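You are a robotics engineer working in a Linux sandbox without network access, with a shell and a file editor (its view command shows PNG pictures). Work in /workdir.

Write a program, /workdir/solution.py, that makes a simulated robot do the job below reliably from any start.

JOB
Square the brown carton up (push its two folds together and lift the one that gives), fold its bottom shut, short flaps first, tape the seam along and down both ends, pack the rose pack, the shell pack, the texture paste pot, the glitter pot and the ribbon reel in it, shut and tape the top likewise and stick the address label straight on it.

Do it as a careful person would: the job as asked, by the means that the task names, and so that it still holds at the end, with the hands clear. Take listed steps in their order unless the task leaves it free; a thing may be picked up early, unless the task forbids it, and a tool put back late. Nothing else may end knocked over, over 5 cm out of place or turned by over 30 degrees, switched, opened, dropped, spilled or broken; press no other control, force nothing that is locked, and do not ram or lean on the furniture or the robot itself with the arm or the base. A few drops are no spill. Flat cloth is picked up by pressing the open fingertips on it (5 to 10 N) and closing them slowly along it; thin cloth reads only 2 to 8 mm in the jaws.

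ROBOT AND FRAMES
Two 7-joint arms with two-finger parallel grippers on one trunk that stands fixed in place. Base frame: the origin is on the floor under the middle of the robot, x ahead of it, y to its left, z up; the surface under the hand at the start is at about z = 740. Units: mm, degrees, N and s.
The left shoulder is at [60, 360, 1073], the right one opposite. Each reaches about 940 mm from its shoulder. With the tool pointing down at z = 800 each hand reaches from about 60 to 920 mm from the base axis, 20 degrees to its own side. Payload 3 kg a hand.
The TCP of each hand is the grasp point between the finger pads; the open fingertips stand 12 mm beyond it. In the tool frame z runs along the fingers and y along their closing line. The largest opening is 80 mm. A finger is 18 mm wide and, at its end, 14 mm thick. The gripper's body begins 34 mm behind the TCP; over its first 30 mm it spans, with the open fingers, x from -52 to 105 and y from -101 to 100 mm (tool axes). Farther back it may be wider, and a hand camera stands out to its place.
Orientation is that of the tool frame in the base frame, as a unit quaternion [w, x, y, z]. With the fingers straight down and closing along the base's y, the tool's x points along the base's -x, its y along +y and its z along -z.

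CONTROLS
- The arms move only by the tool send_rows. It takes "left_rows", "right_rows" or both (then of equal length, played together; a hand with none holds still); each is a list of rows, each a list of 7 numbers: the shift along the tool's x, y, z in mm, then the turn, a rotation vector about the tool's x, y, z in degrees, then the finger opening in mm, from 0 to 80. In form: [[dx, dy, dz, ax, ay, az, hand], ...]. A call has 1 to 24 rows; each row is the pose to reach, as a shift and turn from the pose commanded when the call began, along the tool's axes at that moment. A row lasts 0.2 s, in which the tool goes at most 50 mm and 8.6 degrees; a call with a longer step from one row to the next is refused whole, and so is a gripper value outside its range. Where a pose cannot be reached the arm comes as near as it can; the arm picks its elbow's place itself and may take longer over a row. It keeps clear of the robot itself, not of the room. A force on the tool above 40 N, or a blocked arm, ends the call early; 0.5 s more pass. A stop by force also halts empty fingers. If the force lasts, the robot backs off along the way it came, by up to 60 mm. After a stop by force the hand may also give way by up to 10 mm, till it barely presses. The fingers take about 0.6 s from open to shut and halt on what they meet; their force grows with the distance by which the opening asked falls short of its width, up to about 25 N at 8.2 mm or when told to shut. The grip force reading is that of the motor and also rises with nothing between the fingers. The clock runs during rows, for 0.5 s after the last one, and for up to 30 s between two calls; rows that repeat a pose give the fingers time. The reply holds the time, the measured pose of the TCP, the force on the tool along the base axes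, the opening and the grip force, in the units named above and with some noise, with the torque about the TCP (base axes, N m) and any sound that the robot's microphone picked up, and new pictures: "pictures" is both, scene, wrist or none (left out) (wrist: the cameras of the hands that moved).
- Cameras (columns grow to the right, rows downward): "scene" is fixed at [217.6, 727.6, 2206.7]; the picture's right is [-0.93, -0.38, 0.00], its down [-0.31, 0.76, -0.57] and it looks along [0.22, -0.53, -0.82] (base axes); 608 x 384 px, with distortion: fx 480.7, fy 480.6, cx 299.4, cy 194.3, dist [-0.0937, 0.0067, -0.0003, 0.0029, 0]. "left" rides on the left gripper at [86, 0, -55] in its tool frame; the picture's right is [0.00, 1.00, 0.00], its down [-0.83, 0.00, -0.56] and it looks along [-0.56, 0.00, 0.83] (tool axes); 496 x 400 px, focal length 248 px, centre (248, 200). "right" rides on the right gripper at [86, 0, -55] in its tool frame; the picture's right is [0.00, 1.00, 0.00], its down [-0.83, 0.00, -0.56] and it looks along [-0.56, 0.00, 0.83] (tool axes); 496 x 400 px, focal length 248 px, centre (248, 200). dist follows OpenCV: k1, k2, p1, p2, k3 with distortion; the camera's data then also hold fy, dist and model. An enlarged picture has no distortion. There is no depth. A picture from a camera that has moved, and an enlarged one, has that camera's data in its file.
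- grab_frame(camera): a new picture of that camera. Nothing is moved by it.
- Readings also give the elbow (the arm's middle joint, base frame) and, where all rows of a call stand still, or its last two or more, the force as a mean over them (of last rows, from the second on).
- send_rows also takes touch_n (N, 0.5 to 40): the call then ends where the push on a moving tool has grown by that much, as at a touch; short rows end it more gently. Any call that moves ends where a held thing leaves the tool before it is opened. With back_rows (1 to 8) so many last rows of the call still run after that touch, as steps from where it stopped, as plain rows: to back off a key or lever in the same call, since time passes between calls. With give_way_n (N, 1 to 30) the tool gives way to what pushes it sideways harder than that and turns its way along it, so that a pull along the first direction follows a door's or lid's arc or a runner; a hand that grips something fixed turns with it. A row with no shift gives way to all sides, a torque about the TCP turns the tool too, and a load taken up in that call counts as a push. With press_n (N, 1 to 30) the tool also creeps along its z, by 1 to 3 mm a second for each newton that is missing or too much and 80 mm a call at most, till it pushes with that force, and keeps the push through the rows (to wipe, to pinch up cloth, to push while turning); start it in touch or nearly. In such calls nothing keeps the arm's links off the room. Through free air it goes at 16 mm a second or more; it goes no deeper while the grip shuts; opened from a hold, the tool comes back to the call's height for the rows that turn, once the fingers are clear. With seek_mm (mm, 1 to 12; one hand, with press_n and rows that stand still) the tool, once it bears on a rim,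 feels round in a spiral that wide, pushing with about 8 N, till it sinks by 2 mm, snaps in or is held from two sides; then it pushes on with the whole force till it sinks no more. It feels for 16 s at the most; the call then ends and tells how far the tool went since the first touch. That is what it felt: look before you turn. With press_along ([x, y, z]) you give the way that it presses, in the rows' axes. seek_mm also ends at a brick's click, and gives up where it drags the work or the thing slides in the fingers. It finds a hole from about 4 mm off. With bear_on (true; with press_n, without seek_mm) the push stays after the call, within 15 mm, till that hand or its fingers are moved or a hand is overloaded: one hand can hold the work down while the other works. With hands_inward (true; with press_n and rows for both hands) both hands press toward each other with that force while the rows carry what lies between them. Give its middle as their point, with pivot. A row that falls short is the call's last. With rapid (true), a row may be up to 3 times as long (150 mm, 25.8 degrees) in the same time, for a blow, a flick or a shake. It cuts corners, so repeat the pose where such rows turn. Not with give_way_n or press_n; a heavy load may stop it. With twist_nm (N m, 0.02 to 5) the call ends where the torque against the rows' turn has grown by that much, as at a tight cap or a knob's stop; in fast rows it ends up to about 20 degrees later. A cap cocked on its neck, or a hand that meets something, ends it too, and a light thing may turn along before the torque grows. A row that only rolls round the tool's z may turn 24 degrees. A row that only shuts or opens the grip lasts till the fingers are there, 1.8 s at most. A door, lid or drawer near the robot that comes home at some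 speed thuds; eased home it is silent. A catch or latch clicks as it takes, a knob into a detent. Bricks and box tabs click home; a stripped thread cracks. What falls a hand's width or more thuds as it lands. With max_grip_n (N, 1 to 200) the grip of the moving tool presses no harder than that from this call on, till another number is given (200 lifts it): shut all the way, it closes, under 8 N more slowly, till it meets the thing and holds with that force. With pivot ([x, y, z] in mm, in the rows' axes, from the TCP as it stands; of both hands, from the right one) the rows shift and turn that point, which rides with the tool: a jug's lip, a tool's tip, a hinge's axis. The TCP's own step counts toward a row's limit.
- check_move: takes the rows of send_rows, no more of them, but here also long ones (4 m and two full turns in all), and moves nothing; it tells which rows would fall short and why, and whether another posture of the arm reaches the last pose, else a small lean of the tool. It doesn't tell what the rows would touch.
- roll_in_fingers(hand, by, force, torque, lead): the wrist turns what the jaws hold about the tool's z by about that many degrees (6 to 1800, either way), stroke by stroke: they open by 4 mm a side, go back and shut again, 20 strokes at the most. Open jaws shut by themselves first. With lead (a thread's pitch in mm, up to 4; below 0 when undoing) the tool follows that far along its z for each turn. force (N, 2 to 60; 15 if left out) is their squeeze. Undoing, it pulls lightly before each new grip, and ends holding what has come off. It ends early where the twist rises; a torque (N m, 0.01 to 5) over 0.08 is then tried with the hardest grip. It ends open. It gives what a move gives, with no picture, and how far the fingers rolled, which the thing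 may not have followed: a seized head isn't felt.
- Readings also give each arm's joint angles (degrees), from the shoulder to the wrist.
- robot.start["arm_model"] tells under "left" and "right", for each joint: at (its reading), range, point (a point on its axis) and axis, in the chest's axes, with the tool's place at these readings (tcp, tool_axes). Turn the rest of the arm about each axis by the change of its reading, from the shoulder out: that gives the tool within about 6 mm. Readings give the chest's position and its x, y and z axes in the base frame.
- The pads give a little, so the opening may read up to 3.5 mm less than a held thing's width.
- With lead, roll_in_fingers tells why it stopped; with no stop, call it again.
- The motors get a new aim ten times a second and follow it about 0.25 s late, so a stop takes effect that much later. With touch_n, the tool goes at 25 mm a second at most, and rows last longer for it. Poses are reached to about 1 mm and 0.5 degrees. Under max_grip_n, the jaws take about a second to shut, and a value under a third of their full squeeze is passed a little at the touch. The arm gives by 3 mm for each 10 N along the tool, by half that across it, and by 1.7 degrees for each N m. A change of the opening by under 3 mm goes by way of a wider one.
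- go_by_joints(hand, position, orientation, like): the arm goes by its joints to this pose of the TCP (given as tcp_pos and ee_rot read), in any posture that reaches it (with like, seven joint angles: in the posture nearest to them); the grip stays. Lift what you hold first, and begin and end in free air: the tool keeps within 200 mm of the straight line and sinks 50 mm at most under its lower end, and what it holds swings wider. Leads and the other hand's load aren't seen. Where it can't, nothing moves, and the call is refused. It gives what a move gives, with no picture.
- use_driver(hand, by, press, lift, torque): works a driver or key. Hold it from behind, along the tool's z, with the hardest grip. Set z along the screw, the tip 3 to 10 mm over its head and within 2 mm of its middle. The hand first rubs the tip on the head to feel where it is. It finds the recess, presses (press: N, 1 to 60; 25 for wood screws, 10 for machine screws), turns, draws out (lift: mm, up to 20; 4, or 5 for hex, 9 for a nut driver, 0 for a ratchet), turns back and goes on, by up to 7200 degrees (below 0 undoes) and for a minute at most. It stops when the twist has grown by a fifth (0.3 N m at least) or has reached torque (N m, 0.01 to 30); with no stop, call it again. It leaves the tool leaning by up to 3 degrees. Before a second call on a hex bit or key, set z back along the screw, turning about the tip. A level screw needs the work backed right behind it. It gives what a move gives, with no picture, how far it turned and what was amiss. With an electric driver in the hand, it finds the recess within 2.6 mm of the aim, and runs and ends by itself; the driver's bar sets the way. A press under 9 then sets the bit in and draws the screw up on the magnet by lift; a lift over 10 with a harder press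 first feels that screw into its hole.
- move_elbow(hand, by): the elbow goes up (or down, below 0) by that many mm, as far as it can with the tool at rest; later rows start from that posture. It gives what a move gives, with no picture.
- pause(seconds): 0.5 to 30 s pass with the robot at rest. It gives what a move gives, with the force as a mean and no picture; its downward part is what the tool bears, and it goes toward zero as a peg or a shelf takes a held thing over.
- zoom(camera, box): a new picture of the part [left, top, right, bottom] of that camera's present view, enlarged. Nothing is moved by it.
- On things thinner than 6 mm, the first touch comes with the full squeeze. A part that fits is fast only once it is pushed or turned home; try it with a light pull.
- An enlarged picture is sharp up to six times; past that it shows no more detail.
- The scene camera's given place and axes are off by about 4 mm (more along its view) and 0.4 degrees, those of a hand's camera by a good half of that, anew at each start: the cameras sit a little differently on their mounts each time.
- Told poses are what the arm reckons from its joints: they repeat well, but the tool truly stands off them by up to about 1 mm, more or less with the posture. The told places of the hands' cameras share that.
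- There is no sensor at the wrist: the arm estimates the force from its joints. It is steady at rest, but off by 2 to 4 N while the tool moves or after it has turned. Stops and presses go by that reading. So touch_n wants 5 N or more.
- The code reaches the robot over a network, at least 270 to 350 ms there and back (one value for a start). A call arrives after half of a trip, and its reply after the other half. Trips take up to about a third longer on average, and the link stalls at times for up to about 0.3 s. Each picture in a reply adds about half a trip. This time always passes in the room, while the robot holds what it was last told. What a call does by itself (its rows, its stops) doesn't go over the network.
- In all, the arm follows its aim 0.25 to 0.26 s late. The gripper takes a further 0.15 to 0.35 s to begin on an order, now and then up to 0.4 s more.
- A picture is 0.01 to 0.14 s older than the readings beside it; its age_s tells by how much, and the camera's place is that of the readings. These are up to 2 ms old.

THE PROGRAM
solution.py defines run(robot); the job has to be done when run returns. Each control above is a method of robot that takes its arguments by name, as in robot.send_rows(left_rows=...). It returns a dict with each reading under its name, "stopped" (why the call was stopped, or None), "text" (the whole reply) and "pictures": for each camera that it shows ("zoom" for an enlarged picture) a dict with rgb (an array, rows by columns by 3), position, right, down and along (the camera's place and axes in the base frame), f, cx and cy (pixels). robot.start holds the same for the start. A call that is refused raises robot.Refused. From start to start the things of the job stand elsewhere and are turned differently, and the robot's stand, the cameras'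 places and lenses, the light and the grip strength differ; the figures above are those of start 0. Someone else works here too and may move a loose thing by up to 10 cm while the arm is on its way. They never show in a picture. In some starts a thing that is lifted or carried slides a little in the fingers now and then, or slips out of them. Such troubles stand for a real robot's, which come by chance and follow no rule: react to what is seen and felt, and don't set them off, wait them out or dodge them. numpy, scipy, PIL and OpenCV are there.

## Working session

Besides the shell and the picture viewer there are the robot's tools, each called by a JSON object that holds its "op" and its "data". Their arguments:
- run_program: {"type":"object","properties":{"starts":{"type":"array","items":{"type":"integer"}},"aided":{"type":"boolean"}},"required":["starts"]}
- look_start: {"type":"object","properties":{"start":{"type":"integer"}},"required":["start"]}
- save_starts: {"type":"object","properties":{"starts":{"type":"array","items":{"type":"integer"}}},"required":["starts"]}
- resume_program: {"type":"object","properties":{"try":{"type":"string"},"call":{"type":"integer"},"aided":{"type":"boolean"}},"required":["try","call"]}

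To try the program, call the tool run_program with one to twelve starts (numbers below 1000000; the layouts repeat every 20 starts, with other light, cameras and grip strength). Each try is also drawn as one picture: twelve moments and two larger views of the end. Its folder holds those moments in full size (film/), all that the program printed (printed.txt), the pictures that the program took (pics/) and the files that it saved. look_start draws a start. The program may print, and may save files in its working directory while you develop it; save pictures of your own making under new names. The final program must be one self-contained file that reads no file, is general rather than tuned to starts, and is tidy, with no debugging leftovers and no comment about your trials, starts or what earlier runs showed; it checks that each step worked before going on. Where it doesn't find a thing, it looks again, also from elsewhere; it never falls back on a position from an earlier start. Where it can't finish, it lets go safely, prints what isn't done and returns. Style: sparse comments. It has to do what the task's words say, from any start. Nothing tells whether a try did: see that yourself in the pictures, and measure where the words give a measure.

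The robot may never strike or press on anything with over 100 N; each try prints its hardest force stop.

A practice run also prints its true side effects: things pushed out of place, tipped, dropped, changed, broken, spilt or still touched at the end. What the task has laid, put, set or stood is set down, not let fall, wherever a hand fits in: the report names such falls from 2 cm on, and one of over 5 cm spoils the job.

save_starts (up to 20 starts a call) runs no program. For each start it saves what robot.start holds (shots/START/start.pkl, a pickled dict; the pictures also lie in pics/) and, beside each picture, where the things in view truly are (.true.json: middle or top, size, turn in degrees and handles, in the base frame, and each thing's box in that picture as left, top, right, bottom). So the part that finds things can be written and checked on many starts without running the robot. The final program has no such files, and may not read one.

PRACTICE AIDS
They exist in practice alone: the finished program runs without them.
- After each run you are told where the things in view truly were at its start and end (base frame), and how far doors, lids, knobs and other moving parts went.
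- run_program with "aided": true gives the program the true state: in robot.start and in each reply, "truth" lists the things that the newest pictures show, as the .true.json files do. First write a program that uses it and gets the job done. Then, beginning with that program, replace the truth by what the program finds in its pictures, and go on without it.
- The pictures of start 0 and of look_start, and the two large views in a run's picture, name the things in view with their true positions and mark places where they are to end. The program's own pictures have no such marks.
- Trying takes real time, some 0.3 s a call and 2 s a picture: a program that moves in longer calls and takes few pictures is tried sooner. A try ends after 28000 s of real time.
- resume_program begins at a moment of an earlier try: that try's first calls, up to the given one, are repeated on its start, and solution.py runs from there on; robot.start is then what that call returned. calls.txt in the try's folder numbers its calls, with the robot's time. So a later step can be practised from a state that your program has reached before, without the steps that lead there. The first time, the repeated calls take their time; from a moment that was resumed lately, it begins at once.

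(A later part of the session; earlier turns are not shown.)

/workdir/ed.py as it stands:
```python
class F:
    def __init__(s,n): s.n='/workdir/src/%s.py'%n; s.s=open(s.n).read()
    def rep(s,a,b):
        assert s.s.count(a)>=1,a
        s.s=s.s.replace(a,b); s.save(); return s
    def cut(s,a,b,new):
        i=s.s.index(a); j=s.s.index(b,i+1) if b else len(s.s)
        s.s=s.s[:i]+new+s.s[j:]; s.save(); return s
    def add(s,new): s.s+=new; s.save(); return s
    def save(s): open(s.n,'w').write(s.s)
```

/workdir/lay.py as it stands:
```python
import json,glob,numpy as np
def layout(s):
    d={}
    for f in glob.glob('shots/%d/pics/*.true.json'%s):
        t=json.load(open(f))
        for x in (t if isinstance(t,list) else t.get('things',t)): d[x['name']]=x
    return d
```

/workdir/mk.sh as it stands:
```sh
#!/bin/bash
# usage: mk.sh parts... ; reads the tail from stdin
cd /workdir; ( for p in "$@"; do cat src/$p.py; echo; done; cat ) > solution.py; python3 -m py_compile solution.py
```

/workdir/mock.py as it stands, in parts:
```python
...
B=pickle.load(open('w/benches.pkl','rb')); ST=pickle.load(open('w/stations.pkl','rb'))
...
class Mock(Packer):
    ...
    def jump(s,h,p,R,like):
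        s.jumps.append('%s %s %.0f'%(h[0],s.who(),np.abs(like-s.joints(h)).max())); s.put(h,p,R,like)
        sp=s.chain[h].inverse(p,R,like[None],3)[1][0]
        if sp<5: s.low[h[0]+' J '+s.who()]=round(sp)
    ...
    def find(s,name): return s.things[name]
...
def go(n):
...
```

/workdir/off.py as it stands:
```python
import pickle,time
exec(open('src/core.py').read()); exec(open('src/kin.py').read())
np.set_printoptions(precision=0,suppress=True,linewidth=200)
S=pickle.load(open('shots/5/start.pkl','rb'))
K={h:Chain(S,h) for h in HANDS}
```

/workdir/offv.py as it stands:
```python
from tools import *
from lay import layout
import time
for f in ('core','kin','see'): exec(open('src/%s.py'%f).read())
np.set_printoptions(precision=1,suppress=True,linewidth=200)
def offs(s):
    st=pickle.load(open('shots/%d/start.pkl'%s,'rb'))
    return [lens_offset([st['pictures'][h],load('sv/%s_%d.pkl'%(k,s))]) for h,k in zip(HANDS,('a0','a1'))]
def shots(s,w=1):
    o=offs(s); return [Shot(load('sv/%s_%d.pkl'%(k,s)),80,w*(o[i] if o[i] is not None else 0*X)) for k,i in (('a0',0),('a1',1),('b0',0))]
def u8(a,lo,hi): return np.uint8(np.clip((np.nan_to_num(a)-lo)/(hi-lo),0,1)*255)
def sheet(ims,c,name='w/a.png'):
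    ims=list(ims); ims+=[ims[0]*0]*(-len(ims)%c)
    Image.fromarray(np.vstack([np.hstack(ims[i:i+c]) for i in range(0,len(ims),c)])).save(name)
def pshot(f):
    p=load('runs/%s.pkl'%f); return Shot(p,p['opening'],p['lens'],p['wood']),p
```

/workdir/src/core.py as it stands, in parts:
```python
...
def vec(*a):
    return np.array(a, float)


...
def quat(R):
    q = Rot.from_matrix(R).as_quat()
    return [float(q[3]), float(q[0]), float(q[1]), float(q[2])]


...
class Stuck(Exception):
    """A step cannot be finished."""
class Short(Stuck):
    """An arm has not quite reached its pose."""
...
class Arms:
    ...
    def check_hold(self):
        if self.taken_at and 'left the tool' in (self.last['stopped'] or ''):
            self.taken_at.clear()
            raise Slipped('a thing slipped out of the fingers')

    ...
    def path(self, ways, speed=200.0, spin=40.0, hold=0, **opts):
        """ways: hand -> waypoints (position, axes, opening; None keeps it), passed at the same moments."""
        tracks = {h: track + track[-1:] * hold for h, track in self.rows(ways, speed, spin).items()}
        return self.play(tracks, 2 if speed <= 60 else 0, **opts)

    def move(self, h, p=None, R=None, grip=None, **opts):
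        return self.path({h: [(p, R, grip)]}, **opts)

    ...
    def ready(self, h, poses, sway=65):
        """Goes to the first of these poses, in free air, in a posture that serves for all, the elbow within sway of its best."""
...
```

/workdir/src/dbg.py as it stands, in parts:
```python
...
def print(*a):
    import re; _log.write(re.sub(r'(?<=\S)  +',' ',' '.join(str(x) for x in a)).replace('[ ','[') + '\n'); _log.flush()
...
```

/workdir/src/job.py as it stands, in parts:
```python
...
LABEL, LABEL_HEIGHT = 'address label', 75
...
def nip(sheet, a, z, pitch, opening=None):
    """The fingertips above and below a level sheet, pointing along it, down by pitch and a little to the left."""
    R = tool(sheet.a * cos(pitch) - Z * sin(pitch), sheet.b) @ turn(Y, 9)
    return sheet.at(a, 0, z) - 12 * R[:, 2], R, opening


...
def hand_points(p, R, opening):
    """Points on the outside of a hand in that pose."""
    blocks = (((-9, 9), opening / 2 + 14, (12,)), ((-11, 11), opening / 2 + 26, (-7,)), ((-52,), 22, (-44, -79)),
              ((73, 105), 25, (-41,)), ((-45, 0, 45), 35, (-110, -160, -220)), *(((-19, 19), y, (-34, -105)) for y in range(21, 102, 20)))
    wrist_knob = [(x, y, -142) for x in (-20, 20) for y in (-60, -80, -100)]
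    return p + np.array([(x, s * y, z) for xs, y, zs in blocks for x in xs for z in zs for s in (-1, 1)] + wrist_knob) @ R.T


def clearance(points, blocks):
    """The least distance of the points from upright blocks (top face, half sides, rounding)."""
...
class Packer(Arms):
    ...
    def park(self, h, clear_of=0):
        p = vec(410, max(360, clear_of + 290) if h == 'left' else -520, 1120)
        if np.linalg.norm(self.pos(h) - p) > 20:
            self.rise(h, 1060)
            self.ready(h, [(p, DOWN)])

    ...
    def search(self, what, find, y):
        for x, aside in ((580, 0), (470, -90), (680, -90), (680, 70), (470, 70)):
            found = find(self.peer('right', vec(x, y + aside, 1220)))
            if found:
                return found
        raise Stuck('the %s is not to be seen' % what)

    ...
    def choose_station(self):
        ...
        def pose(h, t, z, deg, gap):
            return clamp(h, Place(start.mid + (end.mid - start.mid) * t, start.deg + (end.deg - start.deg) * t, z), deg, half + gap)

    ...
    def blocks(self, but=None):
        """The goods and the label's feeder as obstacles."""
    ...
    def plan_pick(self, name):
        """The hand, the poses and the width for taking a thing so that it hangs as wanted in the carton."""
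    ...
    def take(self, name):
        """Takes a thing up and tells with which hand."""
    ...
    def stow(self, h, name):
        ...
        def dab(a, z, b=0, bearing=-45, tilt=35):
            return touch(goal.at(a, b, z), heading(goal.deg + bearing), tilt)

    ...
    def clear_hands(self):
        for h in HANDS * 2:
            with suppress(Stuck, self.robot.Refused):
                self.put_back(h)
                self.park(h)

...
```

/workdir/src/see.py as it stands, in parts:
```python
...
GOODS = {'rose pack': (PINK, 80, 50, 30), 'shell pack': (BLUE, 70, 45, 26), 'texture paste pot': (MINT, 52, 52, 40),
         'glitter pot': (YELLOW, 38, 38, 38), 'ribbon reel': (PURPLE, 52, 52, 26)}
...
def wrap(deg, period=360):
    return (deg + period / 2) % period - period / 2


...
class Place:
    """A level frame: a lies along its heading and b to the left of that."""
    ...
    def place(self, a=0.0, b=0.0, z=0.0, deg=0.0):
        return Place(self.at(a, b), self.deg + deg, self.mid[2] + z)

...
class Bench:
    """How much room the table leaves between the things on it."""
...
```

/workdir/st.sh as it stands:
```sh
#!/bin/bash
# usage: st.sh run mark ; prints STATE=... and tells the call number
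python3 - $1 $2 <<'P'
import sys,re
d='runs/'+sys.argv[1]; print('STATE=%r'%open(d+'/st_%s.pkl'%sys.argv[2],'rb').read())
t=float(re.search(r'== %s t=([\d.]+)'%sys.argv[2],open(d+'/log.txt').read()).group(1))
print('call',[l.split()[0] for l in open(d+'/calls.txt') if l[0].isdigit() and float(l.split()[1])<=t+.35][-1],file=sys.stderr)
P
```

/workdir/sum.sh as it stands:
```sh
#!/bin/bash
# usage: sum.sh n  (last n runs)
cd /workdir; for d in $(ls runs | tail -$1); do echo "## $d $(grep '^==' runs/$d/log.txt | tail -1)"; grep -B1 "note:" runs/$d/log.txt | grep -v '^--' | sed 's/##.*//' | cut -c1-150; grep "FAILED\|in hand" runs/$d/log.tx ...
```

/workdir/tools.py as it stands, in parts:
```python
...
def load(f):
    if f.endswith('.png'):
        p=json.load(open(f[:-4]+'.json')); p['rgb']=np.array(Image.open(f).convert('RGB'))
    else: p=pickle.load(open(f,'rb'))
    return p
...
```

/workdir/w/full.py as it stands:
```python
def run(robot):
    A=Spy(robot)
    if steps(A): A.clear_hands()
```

View /workdir/w/a.png

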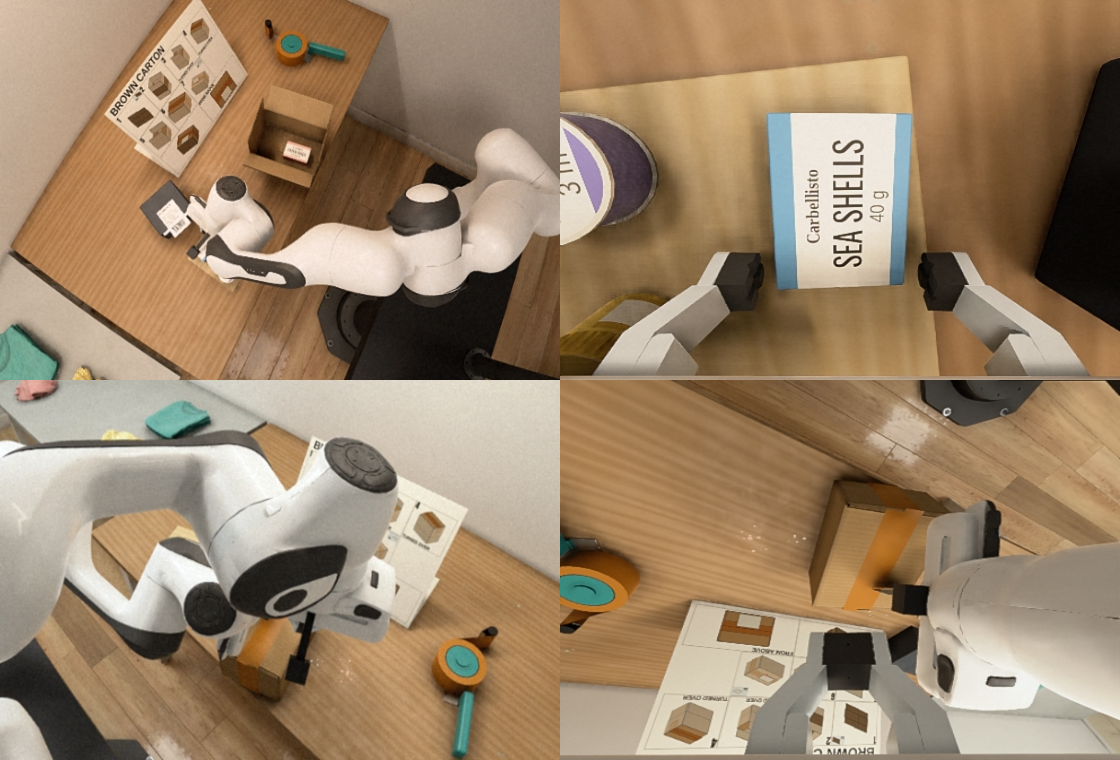

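```bash
cd /workdir && python3 - <<'E'
exec(open('offv.py').read()); exec(open('src/job.py').read())
import re
st=pickle.load(open('runs/082_start226/st_rose.pkl','rb')); print(st['things'])
L=open('runs/082_start226/calls.txt').read().split('\n'); print([l[:300] for l in L if re.match(r'\s*223\b',l)])
f=load('runs/082_start226/f0right.pkl'); print(f.keys())
# tool pose from camera
Rc=np.c_[f['right'],f['down'],f['along']]; Tc=np.c_[[0,1,0],[-.83,0,-.56],[-.56,0,.83]]; R=Rot.from_matrix(Rc@Tc.T).as_matrix(); p=vec(691,50,775)
np.set_printoptions(precision=2); print(R)
lab=Place(st['things'][LABEL][0],st['things'][LABEL][1],815)
tr=Place((849,45),-20,815)
dense=p+np.array([(x,y,z) for x in np.linspace(-19,19,9) for y in (-101,101) for z in np.linspace(-34,-105,15)])@R.T
for nm,pts in (('now',hand_points(p,R,59)),('dense',dense)):
    print(nm,clearance(pts,[(lab,(35,20),10)]),clearance(pts,[(lab.place(38),(50,50),10)]),clearance(pts,[(lab.place(38),(60,60),0)]),clearance(pts,[(tr,(59,60),0)]))
print(((dense-tr.mid)@np.c_[tr.a,tr.b,Z])[np.argsort(np.linalg.norm(dense-tr.mid,axis=1))[:3]])
sh,_=pshot('082_start226/p27'); im=load('runs/082_start226/p27.pkl')['rgb']; im2=load('runs/082_start223/p60.pkl')['rgb']
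sheet([im,im2],2)
E
```

```text
{'shell pack': ([698.9798924840878, 86.33785666882, 772.0], 85.2363510131836), 'texture paste pot': ([595.7591283239316, -45.310458760867505, 786.0], 90.0), 'ribbon reel': ([610.2591283239316, 113.6895412391325, 772.0], 90.0), 'address label': ([817.1458470739316, 58.930263895382495, 815.0], -19.798873901367188), 'glitter pot': ([603.0091283239316, 33.939541239132495, 784.0], 135.0)}
['223 580.1 s send_rows']
dict_keys(['position', 'right', 'down', 'along', 'f', 'cx', 'cy', 'age_s', 'rgb'])
[[ 0.18  0.97  0.16]
 [ 0.9  -0.22  0.37]
 [ 0.39  0.08 -0.92]]
now 6.35365907386074 6.35365907386074 6.35365907386074 6.35365907386074
dense 6.35365907386074 -2.046344178187339 -2.9563263471893606 -2.9563263471893606
[[-53.69 -33.26   6.35]
 [-53.01 -37.58   4.49]
 [-53.8  -35.29  11.  ]]
```

View /workdir/w/a.png

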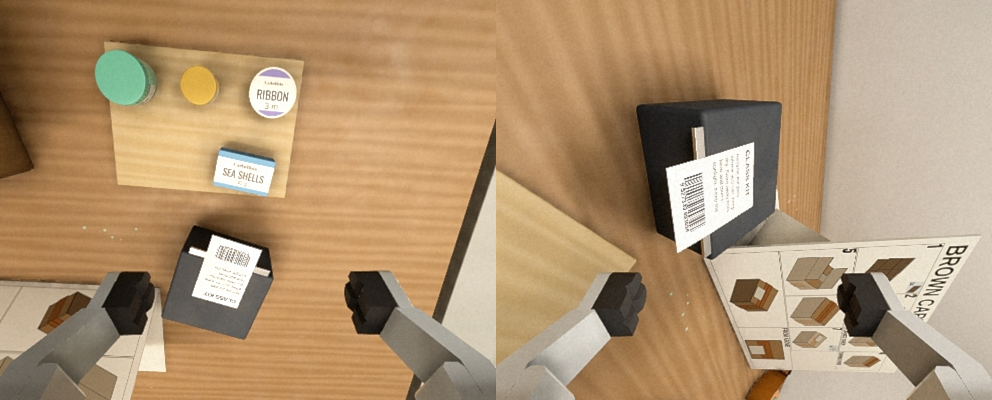

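```bash
cd /workdir && python3 - <<'E'
from ed import F
C=F('core')
C.rep('''class Missed(Stuck):''','''class Bumped(Stuck):
    """An arm was stopped by something in its way."""


class Missed(Stuck):''')
C.rep("raise Stuck(why) if why else Short","raise Bumped(why) if why else Short")
C.cut("    def jump(self","    def ready(",'''    def jump(self, h, p, R, like):
        try:
            self.last = self.robot.go_by_joints(hand=h, position=[*map(float, p)], orientation=quat(R), like=[*map(float, like)])
        except self.robot.Refused as why:
            raise Short(str(why)) from None
        self.aim[h] = self.pose(h)
        self.check_hold()
        if self.last['stopped']:
            raise Bumped(self.last['stopped'])

''')
C.rep('''            with suppress(self.robot.Refused):
                return self.jump(h, *poses[0][:2], q)
        self.move(h, *poses[0][:2], speed=240, hold=2)
''','''            with suppress(Short):
                return self.jump(h, *poses[0][:2], q)
        try:
            self.move(h, *poses[0][:2], speed=240, hold=2)
        except Short:
            if not high:
                raise
            self.jump(h, *poses[0][:2], q)
''')
J=F('job')
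J.rep("*(((-19, 19), y, (-34, -105)) for y in range(21, 102, 20)))","\n              *(((-19, -10, 0, 10, 19), y, (-34, -50, -70, -105)) for y in range(21, 102, 10)))").rep("(-110, -160, -220)), \n","(-110, -160, -220)),\n")
J.rep("(place.place(38), (50, 50), 10)","(place.place(38), (60, 60), 1)")
J.rep("def plan_pick(self, name):","def plan_pick(self, name, leeway):").rep("4 * min(room, 6) + 0.1","4 * min(room, leeway) + 0.1")
J.rep("def take(self, name):","def take(self, name, leeway):").rep("self.plan_pick(name)","self.plan_pick(name, leeway)")
J.rep('''        for _ in range(6):
            try:
                stowed = self.stow(self.take(name), name)
            except Slipped:
                stowed = False
            except Missed:
                continue
''','''        for tries in range(7):
            try:
                stowed = self.stow(self.take(name, 6 + 2 * tries), name)
            except Missed:
                continue
            except (Slipped, Bumped, Short):
                stowed = False
                self.clear_hands()
''')
J.rep('''        self.path({'left': [nip(goal, 2, 110, 50), nip(goal, 2, 70, 50)]}, speed=150)
        self.grip['right'] = 0
        self.ready('right', [dab(130, 130), dab(30, 0), dab(-30, 0, 0, -90, 0)])
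        self.move('right', *dab(100, 70))
''','''        self.grip['right'] = 0
        self.ready('right', [dab(110, 220, -240), dab(130, 130), dab(30, 0), dab(-30, 0, 0, -90, 0)])
        self.path({'left': [nip(goal, 2, 110, 50), nip(goal, 2, 70, 50)]}, speed=150)
        self.path({'right': [dab(130, 130), dab(100, 70)]})
''')
E
python3 - <<'E'
exec(open('mock.py').read())
for n in range(20):
    A=Mock(); b=A.bench=Bench.__new__(Bench); b.__dict__=B[n]
    A.things={k:Place(v[0],wrap(v[1],180),v[0][2]) for k,v in ST[n]['tops'].items() if v}
    t=time.time(); A.box=A.choose_station(); o=['%.1fs'%(time.time()-t)]
    for name in list(GOODS)[:2]:
        if name not in A.things: continue
        for lw in (6,8,12):
            h,poses,w=A.plan_pick(name,lw); R=poses[2][1]
            o.append('%s t%d s%d c%d,'%(h[0].upper(),-np.degrees(np.arcsin(R[2,0])),np.degrees(np.arcsin(R[2,1])),min(99,clearance(hand_points(*poses[2],w+14),A.blocks(name)))))
        o.append('|'); del A.things[name]
    print(n,A.box.mid[:2],' '.join(o))
E
```

```text
0 [ 559. -280.] 0.6s R t-22 s0 c10, R t-22 s0 c10, R t-21 s4 c11, | R t-35 s0 c6, R t-34 s-4 c10, R t-23 s0 c14, |
1 [ 550. -192.] 0.7s R t-14 s-7 c5, R t-7 s-7 c7, R t-7 s-7 c7, | L t-35 s0 c14, L t-35 s0 c14, L t-35 s0 c14, |
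2 [ 550. -208.] 0.7s R t-22 s0 c15, R t-22 s0 c15, R t-22 s0 c15, | L t-35 s0 c6, L t-34 s-3 c11, L t-34 s-3 c11, |
3 [ 571. -304.] 0.9s R t-21 s-3 c6, R t-21 s-3 c6, R t-7 s-8 c10, | R t-35 s0 c5, R t-23 s0 c14, R t-23 s0 c14, |
4 [ 559. -192.] 0.7s L t-22 s0 c16, L t-22 s0 c16, L t-22 s0 c16, | L t-35 s0 c13, L t-35 s0 c13, L t-35 s0 c13, |
5 [ 550. -192.] 0.5s R t-21 s0 c16, R t-21 s0 c16, R t-21 s0 c16, | L t-35 s0 c13, L t-35 s0 c13, L t-35 s0 c13, |
6 [ 611. -288.] 0.4s R t-7 s-8 c8, R t-7 s-8 c8, R t0 s-8 c9, | R t0 s-8 c5, R t0 s-8 c5, R t0 s-8 c5, |
7 [ 550. -192.] 0.4s L t-22 s0 c16, L t-22 s0 c16, L t-22 s0 c16, | L t-35 s0 c15, L t-35 s0 c15, L t-35 s0 c15, |
8 [ 550. -248.] 0.6s R t-21 s0 c7, R t-21 s0 c7, R t-21 s-8 c11, | R t-11 s0 c12, R t-11 s0 c12, R t-11 s0 c12, |
9 [ 550. -192.] 0.4s L t-22 s0 c15, L t-22 s0 c15, L t-22 s0 c15, | L t-35 s0 c13, L t-35 s0 c13, L t-35 s0 c13, |
10 [ 550. -272.] 0.7s R t-22 s0 c16, R t-22 s0 c16, R t-22 s0 c16, | R t-35 s0 c6, R t-34 s-4 c11, R t-34 s-4 c11, |
11 [ 561. -192.] 0.6s L t-22 s0 c16, L t-22 s0 c16, L t-22 s0 c16, | L t-35 s0 c6, L t-34 s-4 c11, L t-34 s-4 c11, |
12 [ 561. -192.] 0.6s L t-21 s0 c15, L t-21 s0 c15, L t-21 s0 c15, | L t-35 s0 c13, L t-35 s0 c13, L t-34 s4 c17, |
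13 [ 559. -192.] 0.6s R t-7 s-8 c8, R t-7 s-8 c8, R t-7 s-8 c8, | L t-35 s0 c13, L t-35 s0 c13, L t-35 s0 c13, |
14 [ 550. -200.] 0.7s L t-14 s0 c7, L t-14 s0 c7, L t-7 s-8 c10, | L t-35 s0 c13, L t-35 s0 c13, L t-35 s0 c13, |
15 [ 540. -320.] 0.7s R t-22 s0 c16, R t-22 s0 c16, R t-22 s0 c16, | R t-35 s0 c13, R t-35 s0 c13, R t-35 s0 c13, |
16 [ 550. -192.] 0.5s R t-21 s0 c8, R t-21 s0 c8, R t-14 s0 c14, | L t-35 s0 c14, L t-35 s0 c14, L t-35 s0 c14, |
17 [ 540. -216.] 0.7s R t-22 s0 c15, R t-22 s0 c15, R t-22 s0 c15, | R t-35 s0 c6, R t-34 s-4 c11, R t-34 s-4 c11, |
18 [ 611. -272.] 0.3s R t-14 s-8 c5, R t0 s-8 c8, R t0 s-8 c8, | R t0 s0 c12, R t0 s0 c12, R t0 s0 c12, |
19 [ 550. -192.] 0.5s L t-22 s0 c7, L t-22 s0 c7, L t-21 s-8 c11, | L t-35 s0 c14, L t-35 s0 c14, L t-35 s0 c14, |
```

```bash
cd /workdir && python3 - <<'E'
from ed import F
J=F('job')
J.rep("self.take(name, 6 + 2 * tries)","self.take(name, 7 + 2 * tries)")
J.rep('''            sheet = self.find(LABEL)
''','''            sheet = self.find(LABEL)
            self.park('right')
''')
E
python3 - <<'E'
exec(open('mock.py').read())
for n in range(20): go(n)
E
./mk.sh core kin see job dbg spy < w/full.py
```

```text
0 [ 559. -280.] {'r J label:693': -3} 6
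1 [ 550. -192.] {} 6
2 [ 550. -208.] {} 7
3 [ 571. -304.] {'r use_gun/take_gun:387 j8': 4, 'r J label:693': -20} 6
4 [ 559. -192.] {} 9
5 [ 550. -192.] {} 6
6 [ 611. -288.] {'r J label:693': -32, 'r label:695 j8': -8} 7
7 [ 550. -192.] {} 7
8 [ 550. -248.] {} 7
9 [ 550. -192.] {} 7
10 [ 550. -272.] {'r label:693 j8': 3} 4
11 [ 561. -192.] {} 7
12 [ 561. -192.] {} 7
13 [ 559. -192.] {} 9
14 [ 550. -200.] {} 6
15 [ 540. -320.] {'r label:693 j8': 0} 5
16 [ 550. -192.] {} 8
17 [ 540. -216.] {} 7
18 [ 611. -272.] {'r J label:693': -56, 'r label:695 j8': -8} 8
19 [ 550. -192.] {} 7
```

{"op": "run_program", "data": {"starts": [226,223,238,233], "aided": true}}

```text
start 226: the program ran to its end; ended at 1053 s after 421 calls; force stops 0; side effects: ck label is still touched; rose pack was let fall 3 cm into its place; shell pack was let fall 2 cm into its place; picture: runs/083_start226/film.png
truly, at the start (base frame, mm): brown carton middle [639.0, -241.0, 742.0], turned -60.0 degrees; rose pack middle [685.0, -34.0, 761.0], turned 85.0 degrees; brown carton inside top [600.0, -263.0, 813.0], turned -60.0 degrees; shell pack middle [696.0, 86.0, 759.0], turned 85.0 degrees; texture paste pot middle [594.0, -46.0, 766.0], turned 85.0 degrees; glitter pot middle [601.0, 34.0, 765.0], turned 85.0 degrees; ribbon reel middle [608.0, 114.0, 759.0], turned 85.0 degrees; address label middle [813.0, 58.0, 815.0], turned -110.0 degrees; order board middle [646.0, 30.0, 743.0], turned 85.0 degrees; brown carton back bottom flap middle [633.0, -405.0, 751.0], turned to 0.0 degrees (shut 90.0, open 0.0); brown carton front bottom flap middle [564.0, -284.0, 742.0], turned to 0.0 degrees (shut 90.0, open 0.0); brown carton left bottom flap middle [552.0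, -256.0, 748.0], turned to 0.0 degrees (shut 90.0, open 0.0); brown carton back wall middle [708.0, -362.0, 751.0], turned to 178.0 degrees (shut 90.0, open 0.0); brown carton left wall middle [624.0, -215.0, 748.0], turned to 2.0 degrees (shut 90.0, open 0.0); label feeder middle [849.0, 45.0, 777.0], turned -110.0 degrees; brown carton left top flap middle [695.0, -174.0, 748.0], turned to 0.0 degrees (shut 90.0, open 0.0)
truly, at the end (base frame, mm): brown carton middle [620.0, -358.0, 792.0], turned -169.0 degrees; address label middle [827.0, 53.0, 935.0], turned -110.0 degrees; label feeder middle [849.0, 45.0, 777.0], turned -110.0 degrees; order board middle [646.0, 30.0, 743.0], turned 85.0 degrees; brown carton front top flap middle [613.0, -323.0, 843.0], turned to 90.3 degrees (shut 90.0, open 0.0); brown carton left top flap middle [669.0, -277.0, 839.0], turned to 90.0 degrees (shut 90.0, open 0.0); brown carton right top flap middle [538.0, -299.0, 839.0], turned to 90.0 degrees (shut 90.0, open 0.0); brown carton back top flap middle [594.0, -253.0, 843.0], turned to 90.3 degrees (shut 90.0, open 0.0); teal tape gun middle [730.0, -637.0, 769.0], turned 11.0 degrees; brown carton left wall middle [704.0, -269.0, 792.0], turned to 87.5 degrees (shut 90.0, open 0.0); brown carton back wall middle [587.0, -218.0, 792.0], turned to 92.5 degrees (shut 90.0, open 0.0); carton leaflet middle [975.0, -272.0, 873.0], turned -94.0 degrees
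truly, parts that move: brown carton back bottom flap turns from 90 (shut) to 0 (open) degrees: 0 at the start, -1.5 to 90.3 on the way, 90 at the end; brown carton front bottom flap turns from 90 (shut) to 0 (open) degrees: 0 at the start, -0.5 to 90.3 on the way, 90 at the end; brown carton left bottom flap turns from 90 (shut) to 0 (open) degrees: 0 at the start, 0 to 113.6 on the way, 89.7 at the end; brown carton back wall turns from 90 (shut) to 0 (open) degrees: 178 at the start, 45 to 178 on the way, 92.5 at the end; brown carton left wall turns from 90 (shut) to 0 (open) degrees: 2 at the start, 2 to 135 on the way, 87.5 at the end; brown carton left top flap turns from 90 (shut) to 0 (open) degrees: 0 at the start, -0.9 to 102 on the way, 90 at the end; brown carton back top flap turns from 90 (shut) to 0 (open) degrees: 0 at the start, -97.4 to 90.3 on the way, 90.3 at the end; brown carton front top flap turns from 90 (shut) to 0 (open) degrees: 0 at the start, -98.5 to 90.3 on the way, 90.3 at the end

start 223: the program ran to its end; ended at 1045 s after 420 calls; force stops 0; side effects: ck label is still touched; rose pack was let fall 3 cm into its place; shell pack was let fall 3 cm into its place; picture: runs/083_start223/film.png
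truly, at the start (base frame, mm): brown carton middle [622.0, -298.0, 742.0], turned -95.0 degrees; rose pack middle [668.0, -13.0, 761.0], turned 109.0 degrees; brown carton inside top [577.0, -294.0, 813.0], turned -95.0 degrees; shell pack middle [629.0, 100.0, 759.0], turned 109.0 degrees; texture paste pot middle [590.0, -62.0, 766.0], turned 109.0 degrees; glitter pot middle [564.0, 14.0, 765.0], turned 109.0 degrees; ribbon reel middle [537.0, 90.0, 759.0], turned 109.0 degrees; address label middle [778.0, 10.0, 815.0], turned -103.0 degrees; brown carton left bottom flap middle [542.0, -261.0, 748.0], turned to 0.0 degrees (shut 90.0, open 0.0); brown carton front bottom flap middle [536.0, -290.0, 742.0], turned to 0.0 degrees (shut 90.0, open 0.0); order board middle [606.0, 29.0, 743.0], turned 109.0 degrees; brown carton left wall middle [624.0, -268.0, 748.0], turned to 2.0 degrees (shut 90.0, open 0.0); brown carton back bottom flap middle [524.0, -430.0, 751.0], turned to 0.0 degrees (shut 90.0, open 0.0); brown carton back wall middle [610.0, -437.0, 751.0], turned to 178.0 degrees (shut 90.0, open 0.0); brown carton left top flap middle [707.0, -275.0, 748.0], turned to 0.0 degrees (shut 90.0, open 0.0); brown carton front top flap middle [708.0, -305.0, 742.0], turned to 0.0 degrees (shut 90.0, open 0.0)
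truly, at the end (base frame, mm): brown carton middle [574.0, -381.0, 792.0], turned -166.0 degrees; address label middle [787.0, 7.0, 936.0], turned -103.0 degrees; label feeder middle [814.0, 2.0, 777.0], turned -103.0 degrees; order board middle [606.0, 29.0, 743.0], turned 109.0 degrees; brown carton front top flap middle [565.0, -346.0, 843.0], turned to 90.3 degrees (shut 90.0, open 0.0); brown carton left top flap middle [618.0, -297.0, 839.0], turned to 90.0 degrees (shut 90.0, open 0.0); brown carton back top flap middle [542.0, -277.0, 843.0], turned to 90.3 degrees (shut 90.0, open 0.0); brown carton left wall middle [652.0, -287.0, 792.0], turned to 87.5 degrees (shut 90.0, open 0.0); carton leaflet middle [903.0, -306.0, 873.0], turned -86.0 degrees; teal tape gun middle [767.0, -685.0, 769.0], turned 20.0 degrees
truly, parts that move: brown carton left bottom flap turns from 90 (shut) to 0 (open) degrees: 0 at the start, 0 to 113.5 on the way, 89.7 at the end; brown carton front bottom flap turns from 90 (shut) to 0 (open) degrees: 0 at the start, -0.9 to 90.3 on the way, 90 at the end; brown carton left wall turns from 90 (shut) to 0 (open) degrees: 2 at the start, 2 to 135 on the way, 87.5 at the end; brown carton back bottom flap turns from 90 (shut) to 0 (open) degrees: 0 at the start, -1.7 to 90.3 on the way, 90 at the end; brown carton back wall turns from 90 (shut) to 0 (open) degrees: 178 at the start, 45 to 178 on the way, 92.5 at the end; brown carton left top flap turns from 90 (shut) to 0 (open) degrees: 0 at the start, -0.3 to 110.4 on the way, 90 at the end; brown carton front top flap turns from 90 (shut) to 0 (open) degrees: 0 at the start, -97.7 to 90.3 on the way, 90.3 at the end; brown carton back top flap turns from 90 (shut) to 0 (open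) degrees: 0 at the start, -97.1 to 90.3 on the way, 90.3 at the end

start 238: the program ran to its end; ended at 1031 s after 424 calls; force stops 0; side effects: ck label is still touched; rose pack was let fall 3 cm into its place; picture: runs/083_start238/film.png
truly, at the start (base frame, mm): brown carton middle [730.0, -287.0, 742.0], turned -120.0 degrees; rose pack middle [643.0, 4.0, 761.0], turned 88.0 degrees; brown carton inside top [691.0, -265.0, 813.0], turned -120.0 degrees; shell pack middle [648.0, 124.0, 759.0], turned 88.0 degrees; texture paste pot middle [553.0, -12.0, 766.0], turned 88.0 degrees; glitter pot middle [556.0, 68.0, 765.0], turned 88.0 degrees; ribbon reel middle [559.0, 148.0, 759.0], turned 88.0 degrees; address label middle [756.0, -2.0, 815.0], turned -62.0 degrees; brown carton back bottom flap middle [586.0, -366.0, 751.0], turned to 0.0 degrees (shut 90.0, open 0.0); order board middle [601.0, 66.0, 743.0], turned 88.0 degrees; label feeder middle [790.0, 15.0, 777.0], turned -62.0 degrees; brown carton front bottom flap middle [655.0, -244.0, 742.0], turned to 0.0 degrees (shut 90.0, open 0.0); brown carton left bottom flap middle [673.0, -220.0, 748.0], turned to 0.0 degrees (shut 90.0, open 0.0); brown carton back wall middle [661.0, -409.0, 751.0], turned to 178.0 degrees (shut 90.0, open 0.0); brown carton right wall middle [646.0, -435.0, 744.0], turned to 2.0 degrees (shut 90.0, open 0.0); brown carton left wall middle [745.0, -261.0, 748.0], turned to 2.0 degrees (shut 90.0, open 0.0)
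truly, at the end (base frame, mm): brown carton middle [624.0, -324.0, 792.0], turned -171.0 degrees; address label middle [765.0, 2.0, 935.0], turned -62.0 degrees; label feeder middle [790.0, 15.0, 777.0], turned -62.0 degrees; brown carton left top flap middle [676.0, -245.0, 839.0], turned to 90.0 degrees (shut 90.0, open 0.0); order board middle [601.0, 66.0, 743.0], turned 88.0 degrees; brown carton back top flap middle [602.0, -218.0, 843.0], turned to 90.3 degrees (shut 90.0, open 0.0); brown carton left wall middle [711.0, -238.0, 792.0], turned to 87.3 degrees (shut 90.0, open 0.0); brown carton front top flap middle [619.0, -289.0, 843.0], turned to 90.3 degrees (shut 90.0, open 0.0); brown carton right top flap middle [545.0, -262.0, 839.0], turned to 90.0 degrees (shut 90.0, open 0.0); teal tape gun middle [772.0, -638.0, 769.0], turned 20.0 degrees; brown carton right wall middle [510.0, -269.0, 792.0], turned to 87.3 degrees (shut 90.0, open 0.0); carton leaflet middle [985.0, -286.0, 873.0], turned -90.0 degrees
truly, parts that move: brown carton back bottom flap turns from 90 (shut) to 0 (open) degrees: 0 at the start, -1.5 to 90.3 on the way, 90 at the end; brown carton front bottom flap turns from 90 (shut) to 0 (open) degrees: 0 at the start, -1 to 90.3 on the way, 90 at the end; brown carton left bottom flap turns from 90 (shut) to 0 (open) degrees: 0 at the start, 0 to 113.1 on the way, 89.7 at the end; brown carton back wall turns from 90 (shut) to 0 (open) degrees: 178 at the start, 45 to 178 on the way, 92.7 at the end; brown carton right wall turns from 90 (shut) to 0 (open) degrees: 2 at the start, 2 to 135 on the way, 87.3 at the end; brown carton left wall turns from 90 (shut) to 0 (open) degrees: 2 at the start, 2 to 135 on the way, 87.3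 at the end; brown carton back top flap turns from 90 (shut) to 0 (open) degrees: 0 at the start, -97.1 to 90.3 on the way, 90.3 at the end; brown carton front top flap turns from 90 (shut) to 0 (open) degrees: 0 at the start, -98.6 to 90.3 on the way, 90.3 at the end

start 233: the program ran to its end; ended at 1046 s after 428 calls; force stops 0; side effects: rose pack was let fall 3 cm into its place; picture: runs/083_start233/film.png
truly, at the start (base frame, mm): brown carton middle [640.0, -146.0, 742.0], turned -98.0 degrees; rose pack middle [623.0, 144.0, 761.0], turned 97.0 degrees; brown carton inside top [595.0, -140.0, 813.0], turned -98.0 degrees; shell pack middle [609.0, 263.0, 759.0], turned 97.0 degrees; texture paste pot middle [536.0, 114.0, 766.0], turned 97.0 degrees; glitter pot middle [527.0, 193.0, 765.0], turned 97.0 degrees; ribbon reel middle [517.0, 273.0, 759.0], turned 97.0 degrees; address label middle [723.0, 138.0, 815.0], turned -83.0 degrees; order board middle [571.0, 199.0, 743.0], turned 97.0 degrees; label feeder middle [760.0, 142.0, 777.0], turned -83.0 degrees; brown carton back bottom flap middle [535.0, -273.0, 751.0], turned to 0.0 degrees (shut 90.0, open 0.0); brown carton front bottom flap middle [554.0, -134.0, 742.0], turned to 0.0 degrees (shut 90.0, open 0.0); brown carton left bottom flap middle [562.0, -105.0, 748.0], turned to 0.0 degrees (shut 90.0, open 0.0); brown carton back wall middle [620.0, -284.0, 751.0], turned to 178.0 degrees (shut 90.0, open 0.0); brown carton right bottom flap middle [534.0, -303.0, 744.0], turned to -0.0 degrees (shut 90.0, open 0.0); brown carton left wall middle [644.0, -116.0, 748.0], turned to 2.0 degrees (shut 90.0, open 0.0)
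truly, at the end (base frame, mm): brown carton middle [574.0, -266.0, 792.0], turned -167.0 degrees; address label middle [546.0, -166.0, 845.0], turned -76.0 degrees; brown carton right top flap middle [491.0, -211.0, 839.0], turned to 89.9 degrees (shut 90.0, open 0.0); brown carton front top flap middle [566.0, -231.0, 843.0], turned to 90.2 degrees (shut 90.0, open 0.0); order board middle [572.0, 199.0, 743.0], turned 97.0 degrees; brown carton right wall middle [456.0, -220.0, 792.0], turned to 88.1 degrees (shut 90.0, open 0.0)
truly, parts that move: brown carton back bottom flap turns from 90 (shut) to 0 (open) degrees: 0 at the start, -1.5 to 90.3 on the way, 90 at the end; brown carton front bottom flap turns from 90 (shut) to 0 (open) degrees: 0 at the start, -0.9 to 90.3 on the way, 90 at the end; brown carton left bottom flap turns from 90 (shut) to 0 (open) degrees: 0 at the start, 0 to 112.6 on the way, 89.7 at the end; brown carton back wall turns from 90 (shut) to 0 (open) degrees: 178 at the start, 45 to 178 on the way, 91.9 at the end; brown carton right bottom flap turns from 90 (shut) to 0 (open) degrees: -0 at the start, -0 to 113.1 on the way, 89.7 at the end; brown carton left wall turns from 90 (shut) to 0 (open) degrees: 2 at the start, 2 to 135 on the way, 88.1 at the end; brown carton back top flap turns from 90 (shut) to 0 (open) degrees: 0 at the start, -97.8 to 90.3 on the way, 90.2 at the end; brown carton front top flap turns from 90 (shut) to 0 (open) degrees: 0 at the start, -96.7 to 90.3 on the way, 90.2 at the end
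```

```bash
cd /workdir && ./sum.sh 4 | grep -v "in hand" | cut -c1-140; python3 - <<'E'
from ed import F
J=F('job')
J.rep("[dab(110, 220, -240), dab(130, 130), dab(30, 0),","[dab(80, 200, -220, -45, 0), dab(75, 50, -55), dab(30, 0),")
J.rep("self.path({'right': [dab(130, 130), dab(100, 70)]})","self.move('right', *dab(75, 50, -55), speed=150)")
E
python3 - <<'E'
exec(open('mock.py').read())
for n in range(20): A=go(n)
print(A.jumps)
E
```

```text
## 083_start223 == tape2 t=1005.9
  . 415 t1042 label/ready:179 | r [695 -486 1082] F[0 0 1] w0.0 
   note: right hand out of reach, approached as far as the arm can: row 19 (row 19: the arm is stretched; short by 13.0 mm and 6.0 degrees)
FAILED label Short('it found no way there; nothing moved') label:1305/ready:183/jump:164
## 083_start226 == tape2 t=1015.0
  . 416 t1051 label/ready:179 | r [712 -474 1084] F[-1 -3 0] w0.0 
   note: right hand out of reach, approached as far as the arm can: row 18 (row 18: the arm is stretched; short by 19.0 mm and 8.0 degrees)
FAILED label Short('it found no way there; nothing moved') label:1305/ready:183/jump:164
## 083_start233 == label t=1040.0
## 083_start238 == tape2 t=994.9
  . 99 t240 tape/use_gun/take_gun:999 | r [756 -662 895] F[-1 -1 2] w0.0 
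   note: stopped in row 10 (right hand): the held thing left the tool; the commanded pose is now the measured one
  . 419 t1029 label/ready:179 | r [718 -449 1083] F[1 -1 -2] w0.0 
   note: right hand out of reach, approached as far as the arm can: row 18 (row 18: the arm is stretched; short by 10.0 mm and 4.0 degrees)
FAILED label Short('it found no way there; nothing moved') label:1305/ready:183/jump:164
0 [ 559. -280.] {} 5
1 [ 550. -192.] {} 6
2 [ 550. -208.] {} 7
3 [ 571. -304.] {'r use_gun/take_gun:387 j8': 4} 5
4 [ 559. -192.] {} 9
5 [ 550. -192.] {} 6
6 [ 611. -288.] {} 6
7 [ 550. -192.] {} 7
8 [ 550. -248.] {} 7
9 [ 550. -192.] {} 7
10 [ 550. -272.] {} 4
11 [ 561. -192.] {} 7
12 [ 561. -192.] {} 7
13 [ 559. -192.] {} 9
14 [ 550. -200.] {} 6
15 [ 540. -320.] {} 5
16 [ 550. -192.] {} 8
17 [ 540. -216.] {} 7
18 [ 611. -272.] {} 7
19 [ 550. -192.] {} 7
['r stand_up/carry:301 64', 'r fold:323 124', 'l use_gun/park:90 74', 'r see_box/peer:101 185', 'l fold:339 69', 'l use_gun/park:90 70', 'r clear_hands/park:90 149']
```

```bash
cd /workdir && python3 - <<'E'
import re,glob,os,numpy as np
n=0
for d in sorted(glob.glob('runs/0[5-8]*')):
    f=d+'/log.txt'
    if not os.path.exists(f): continue
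    prev=''; slip=False; n+='== reel' in open(f).read()
    for l in open(f):
        if 'left the tool' in l: slip=True
        if l.startswith('=='): slip=False
        if re.match(r'  p\d',l): prev=l.strip()
        m=re.search(r'moved (.*?) \[([^\]]*)\] -> \[([^\]]*)\]',l)
        if m and not slip and ('feel' in prev or 'take_gun' in prev or prev.endswith('peel')):
            a,b=[np.array(m.group(k).split(),float) for k in (2,3)]
            if 25<np.linalg.norm(a-b)<130 and abs(a[2]-b[2])<5: print(d[5:],m.group(1),a[:2],(b-a)[:2])
print(n)
E
(./st.sh 083_start223 tape2; echo "def run(robot):
 A=Spy(robot); A.restore(STATE); steps(A,'label','label'); A.clear_hands()") | ./mk.sh core kin see job dbg spy
```

```text
33call 400
```

{"op": "resume_program", "data": {"try": "083_start223", "call": 400, "aided": true}}

```text
start 223: the program ran to its end; ended at 1104 s after 42 calls; force stops 0; side effects: rose pack was let fall 3 cm into its place; shell pack was let fall 3 cm into its place; picture: runs/084_start223/film.png
truly, at the start (base frame, mm): brown carton middle [622.0, -298.0, 742.0], turned -95.0 degrees; rose pack middle [668.0, -13.0, 761.0], turned 109.0 degrees; brown carton inside top [577.0, -294.0, 813.0], turned -95.0 degrees; shell pack middle [629.0, 100.0, 759.0], turned 109.0 degrees; texture paste pot middle [590.0, -62.0, 766.0], turned 109.0 degrees; glitter pot middle [564.0, 14.0, 765.0], turned 109.0 degrees; ribbon reel middle [537.0, 90.0, 759.0], turned 109.0 degrees; address label middle [778.0, 10.0, 815.0], turned -103.0 degrees; brown carton left bottom flap middle [542.0, -261.0, 748.0], turned to 0.0 degrees (shut 90.0, open 0.0); brown carton front bottom flap middle [536.0, -290.0, 742.0], turned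 to 0.0 degrees (shut 90.0, open 0.0); order board middle [606.0, 29.0, 743.0], turned 109.0 degrees; brown carton left wall middle [624.0, -268.0, 748.0], turned to 2.0 degrees (shut 90.0, open 0.0); brown carton back bottom flap middle [524.0, -430.0, 751.0], turned to 0.0 degrees (shut 90.0, open 0.0); brown carton back wall middle [610.0, -437.0, 751.0], turned to 178.0 degrees (shut 90.0, open 0.0); brown carton left top flap middle [707.0, -275.0, 748.0], turned to 0.0 degrees (shut 90.0, open 0.0); brown carton front top flap middle [708.0, -305.0, 742.0], turned to 0.0 degrees (shut 90.0, open 0.0)
truly, at the end (base frame, mm): brown carton middle [573.0, -381.0, 792.0], turned -166.0 degrees; address label middle [542.0, -282.0, 845.0], turned -75.0 degrees; brown carton right top flap middle [488.0, -327.0, 839.0], turned to 89.9 degrees (shut 90.0, open 0.0); brown carton front top flap middle [564.0, -347.0, 843.0], turned to 90.2 degrees (shut 90.0, open 0.0); brown carton right wall middle [454.0, -337.0, 792.0], turned to 87.5 degrees (shut 90.0, open 0.0); brown carton back top flap middle [541.0, -278.0, 843.0], turned to 90.2 degrees (shut 90.0, open 0.0); brown carton back wall middle [533.0, -243.0, 792.0], turned to 92.5 degrees (shut 90.0, open 0.0)
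truly, parts that move: brown carton left bottom flap turns from 90 (shut) to 0 (open) degrees: 0 at the start, 0 to 113.5 on the way, 89.7 at the end; brown carton front bottom flap turns from 90 (shut) to 0 (open) degrees: 0 at the start, -0.9 to 90.3 on the way, 90 at the end; brown carton left wall turns from 90 (shut) to 0 (open) degrees: 2 at the start, 2 to 135 on the way, 87.5 at the end; brown carton back bottom flap turns from 90 (shut) to 0 (open) degrees: 0 at the start, -1.7 to 90.3 on the way, 90 at the end; brown carton back wall turns from 90 (shut) to 0 (open) degrees: 178 at the start, 45 to 178 on the way, 92.5 at the end; brown carton left top flap turns from 90 (shut) to 0 (open) degrees: 0 at the start, -0.3 to 110.4 on the way, 89.9 at the end; brown carton front top flap turns from 90 (shut) to 0 (open) degrees: 0 at the start, -97.7 to 90.3 on the way, 90.2 at the end; brown carton back top flap turns from 90 (shut) to 0 (open) degrees: 0 at the start, -97.1 to 90.3 on the way, 90.2 at the end
```

```bash
cd /workdir && python3 - <<'E'
import re,glob,os,numpy as np
seen=set()
for d in sorted(glob.glob('runs/0[5-8]*')):
    f=d+'/log.txt'
    if not os.path.exists(f): continue
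    prev=''; slip=False
    for l in open(f):
        if 'left the tool' in l: slip=True
        if l.startswith('=='): slip=False
        if re.match(r'  p\d',l): prev=l.strip()
        m=re.search(r'moved (.*?) \[([^\]]*)\] -> \[([^\]]*)\]',l)
        if m and not slip:
            a,b=[np.array(m.group(k).split(),float) for k in (2,3)]
            if 25<np.linalg.norm(a-b)<130 and abs(a[2]-b[2])<5 and (d[9:],m.group(1)) not in seen: seen.add((d[9:],m.group(1))); print(d[5:],m.group(1),a[:2],(b-a)[:2],prev)
E
./sum.sh 1
```

```text
056_start2 glitter pot [598. 109.] [-50.  63.] p29 left pack/take/hunt
068_start203 ribbon reel [537.  90.] [ 47. -61.] p36 left pack/take/find/hunt
069_start205 texture paste pot [450.  86.] [-29. -97.] p2 left tumble/find/hunt
073_start204 ribbon reel [650. 145.] [-23.  62.] p7 left pack/take/find/hunt
079_start216 glitter pot [487. 231.] [ 49. -66.] p33 left pack/take/find/hunt
081_start235 ribbon reel [484.  20.] [-49.  55.] p37 left pack/take/find/hunt
082_start239 ribbon reel [373. 338.] [ 81. -49.] p45 left pack/take/find/hunt
## 084_start223 == label t=1099.3
```

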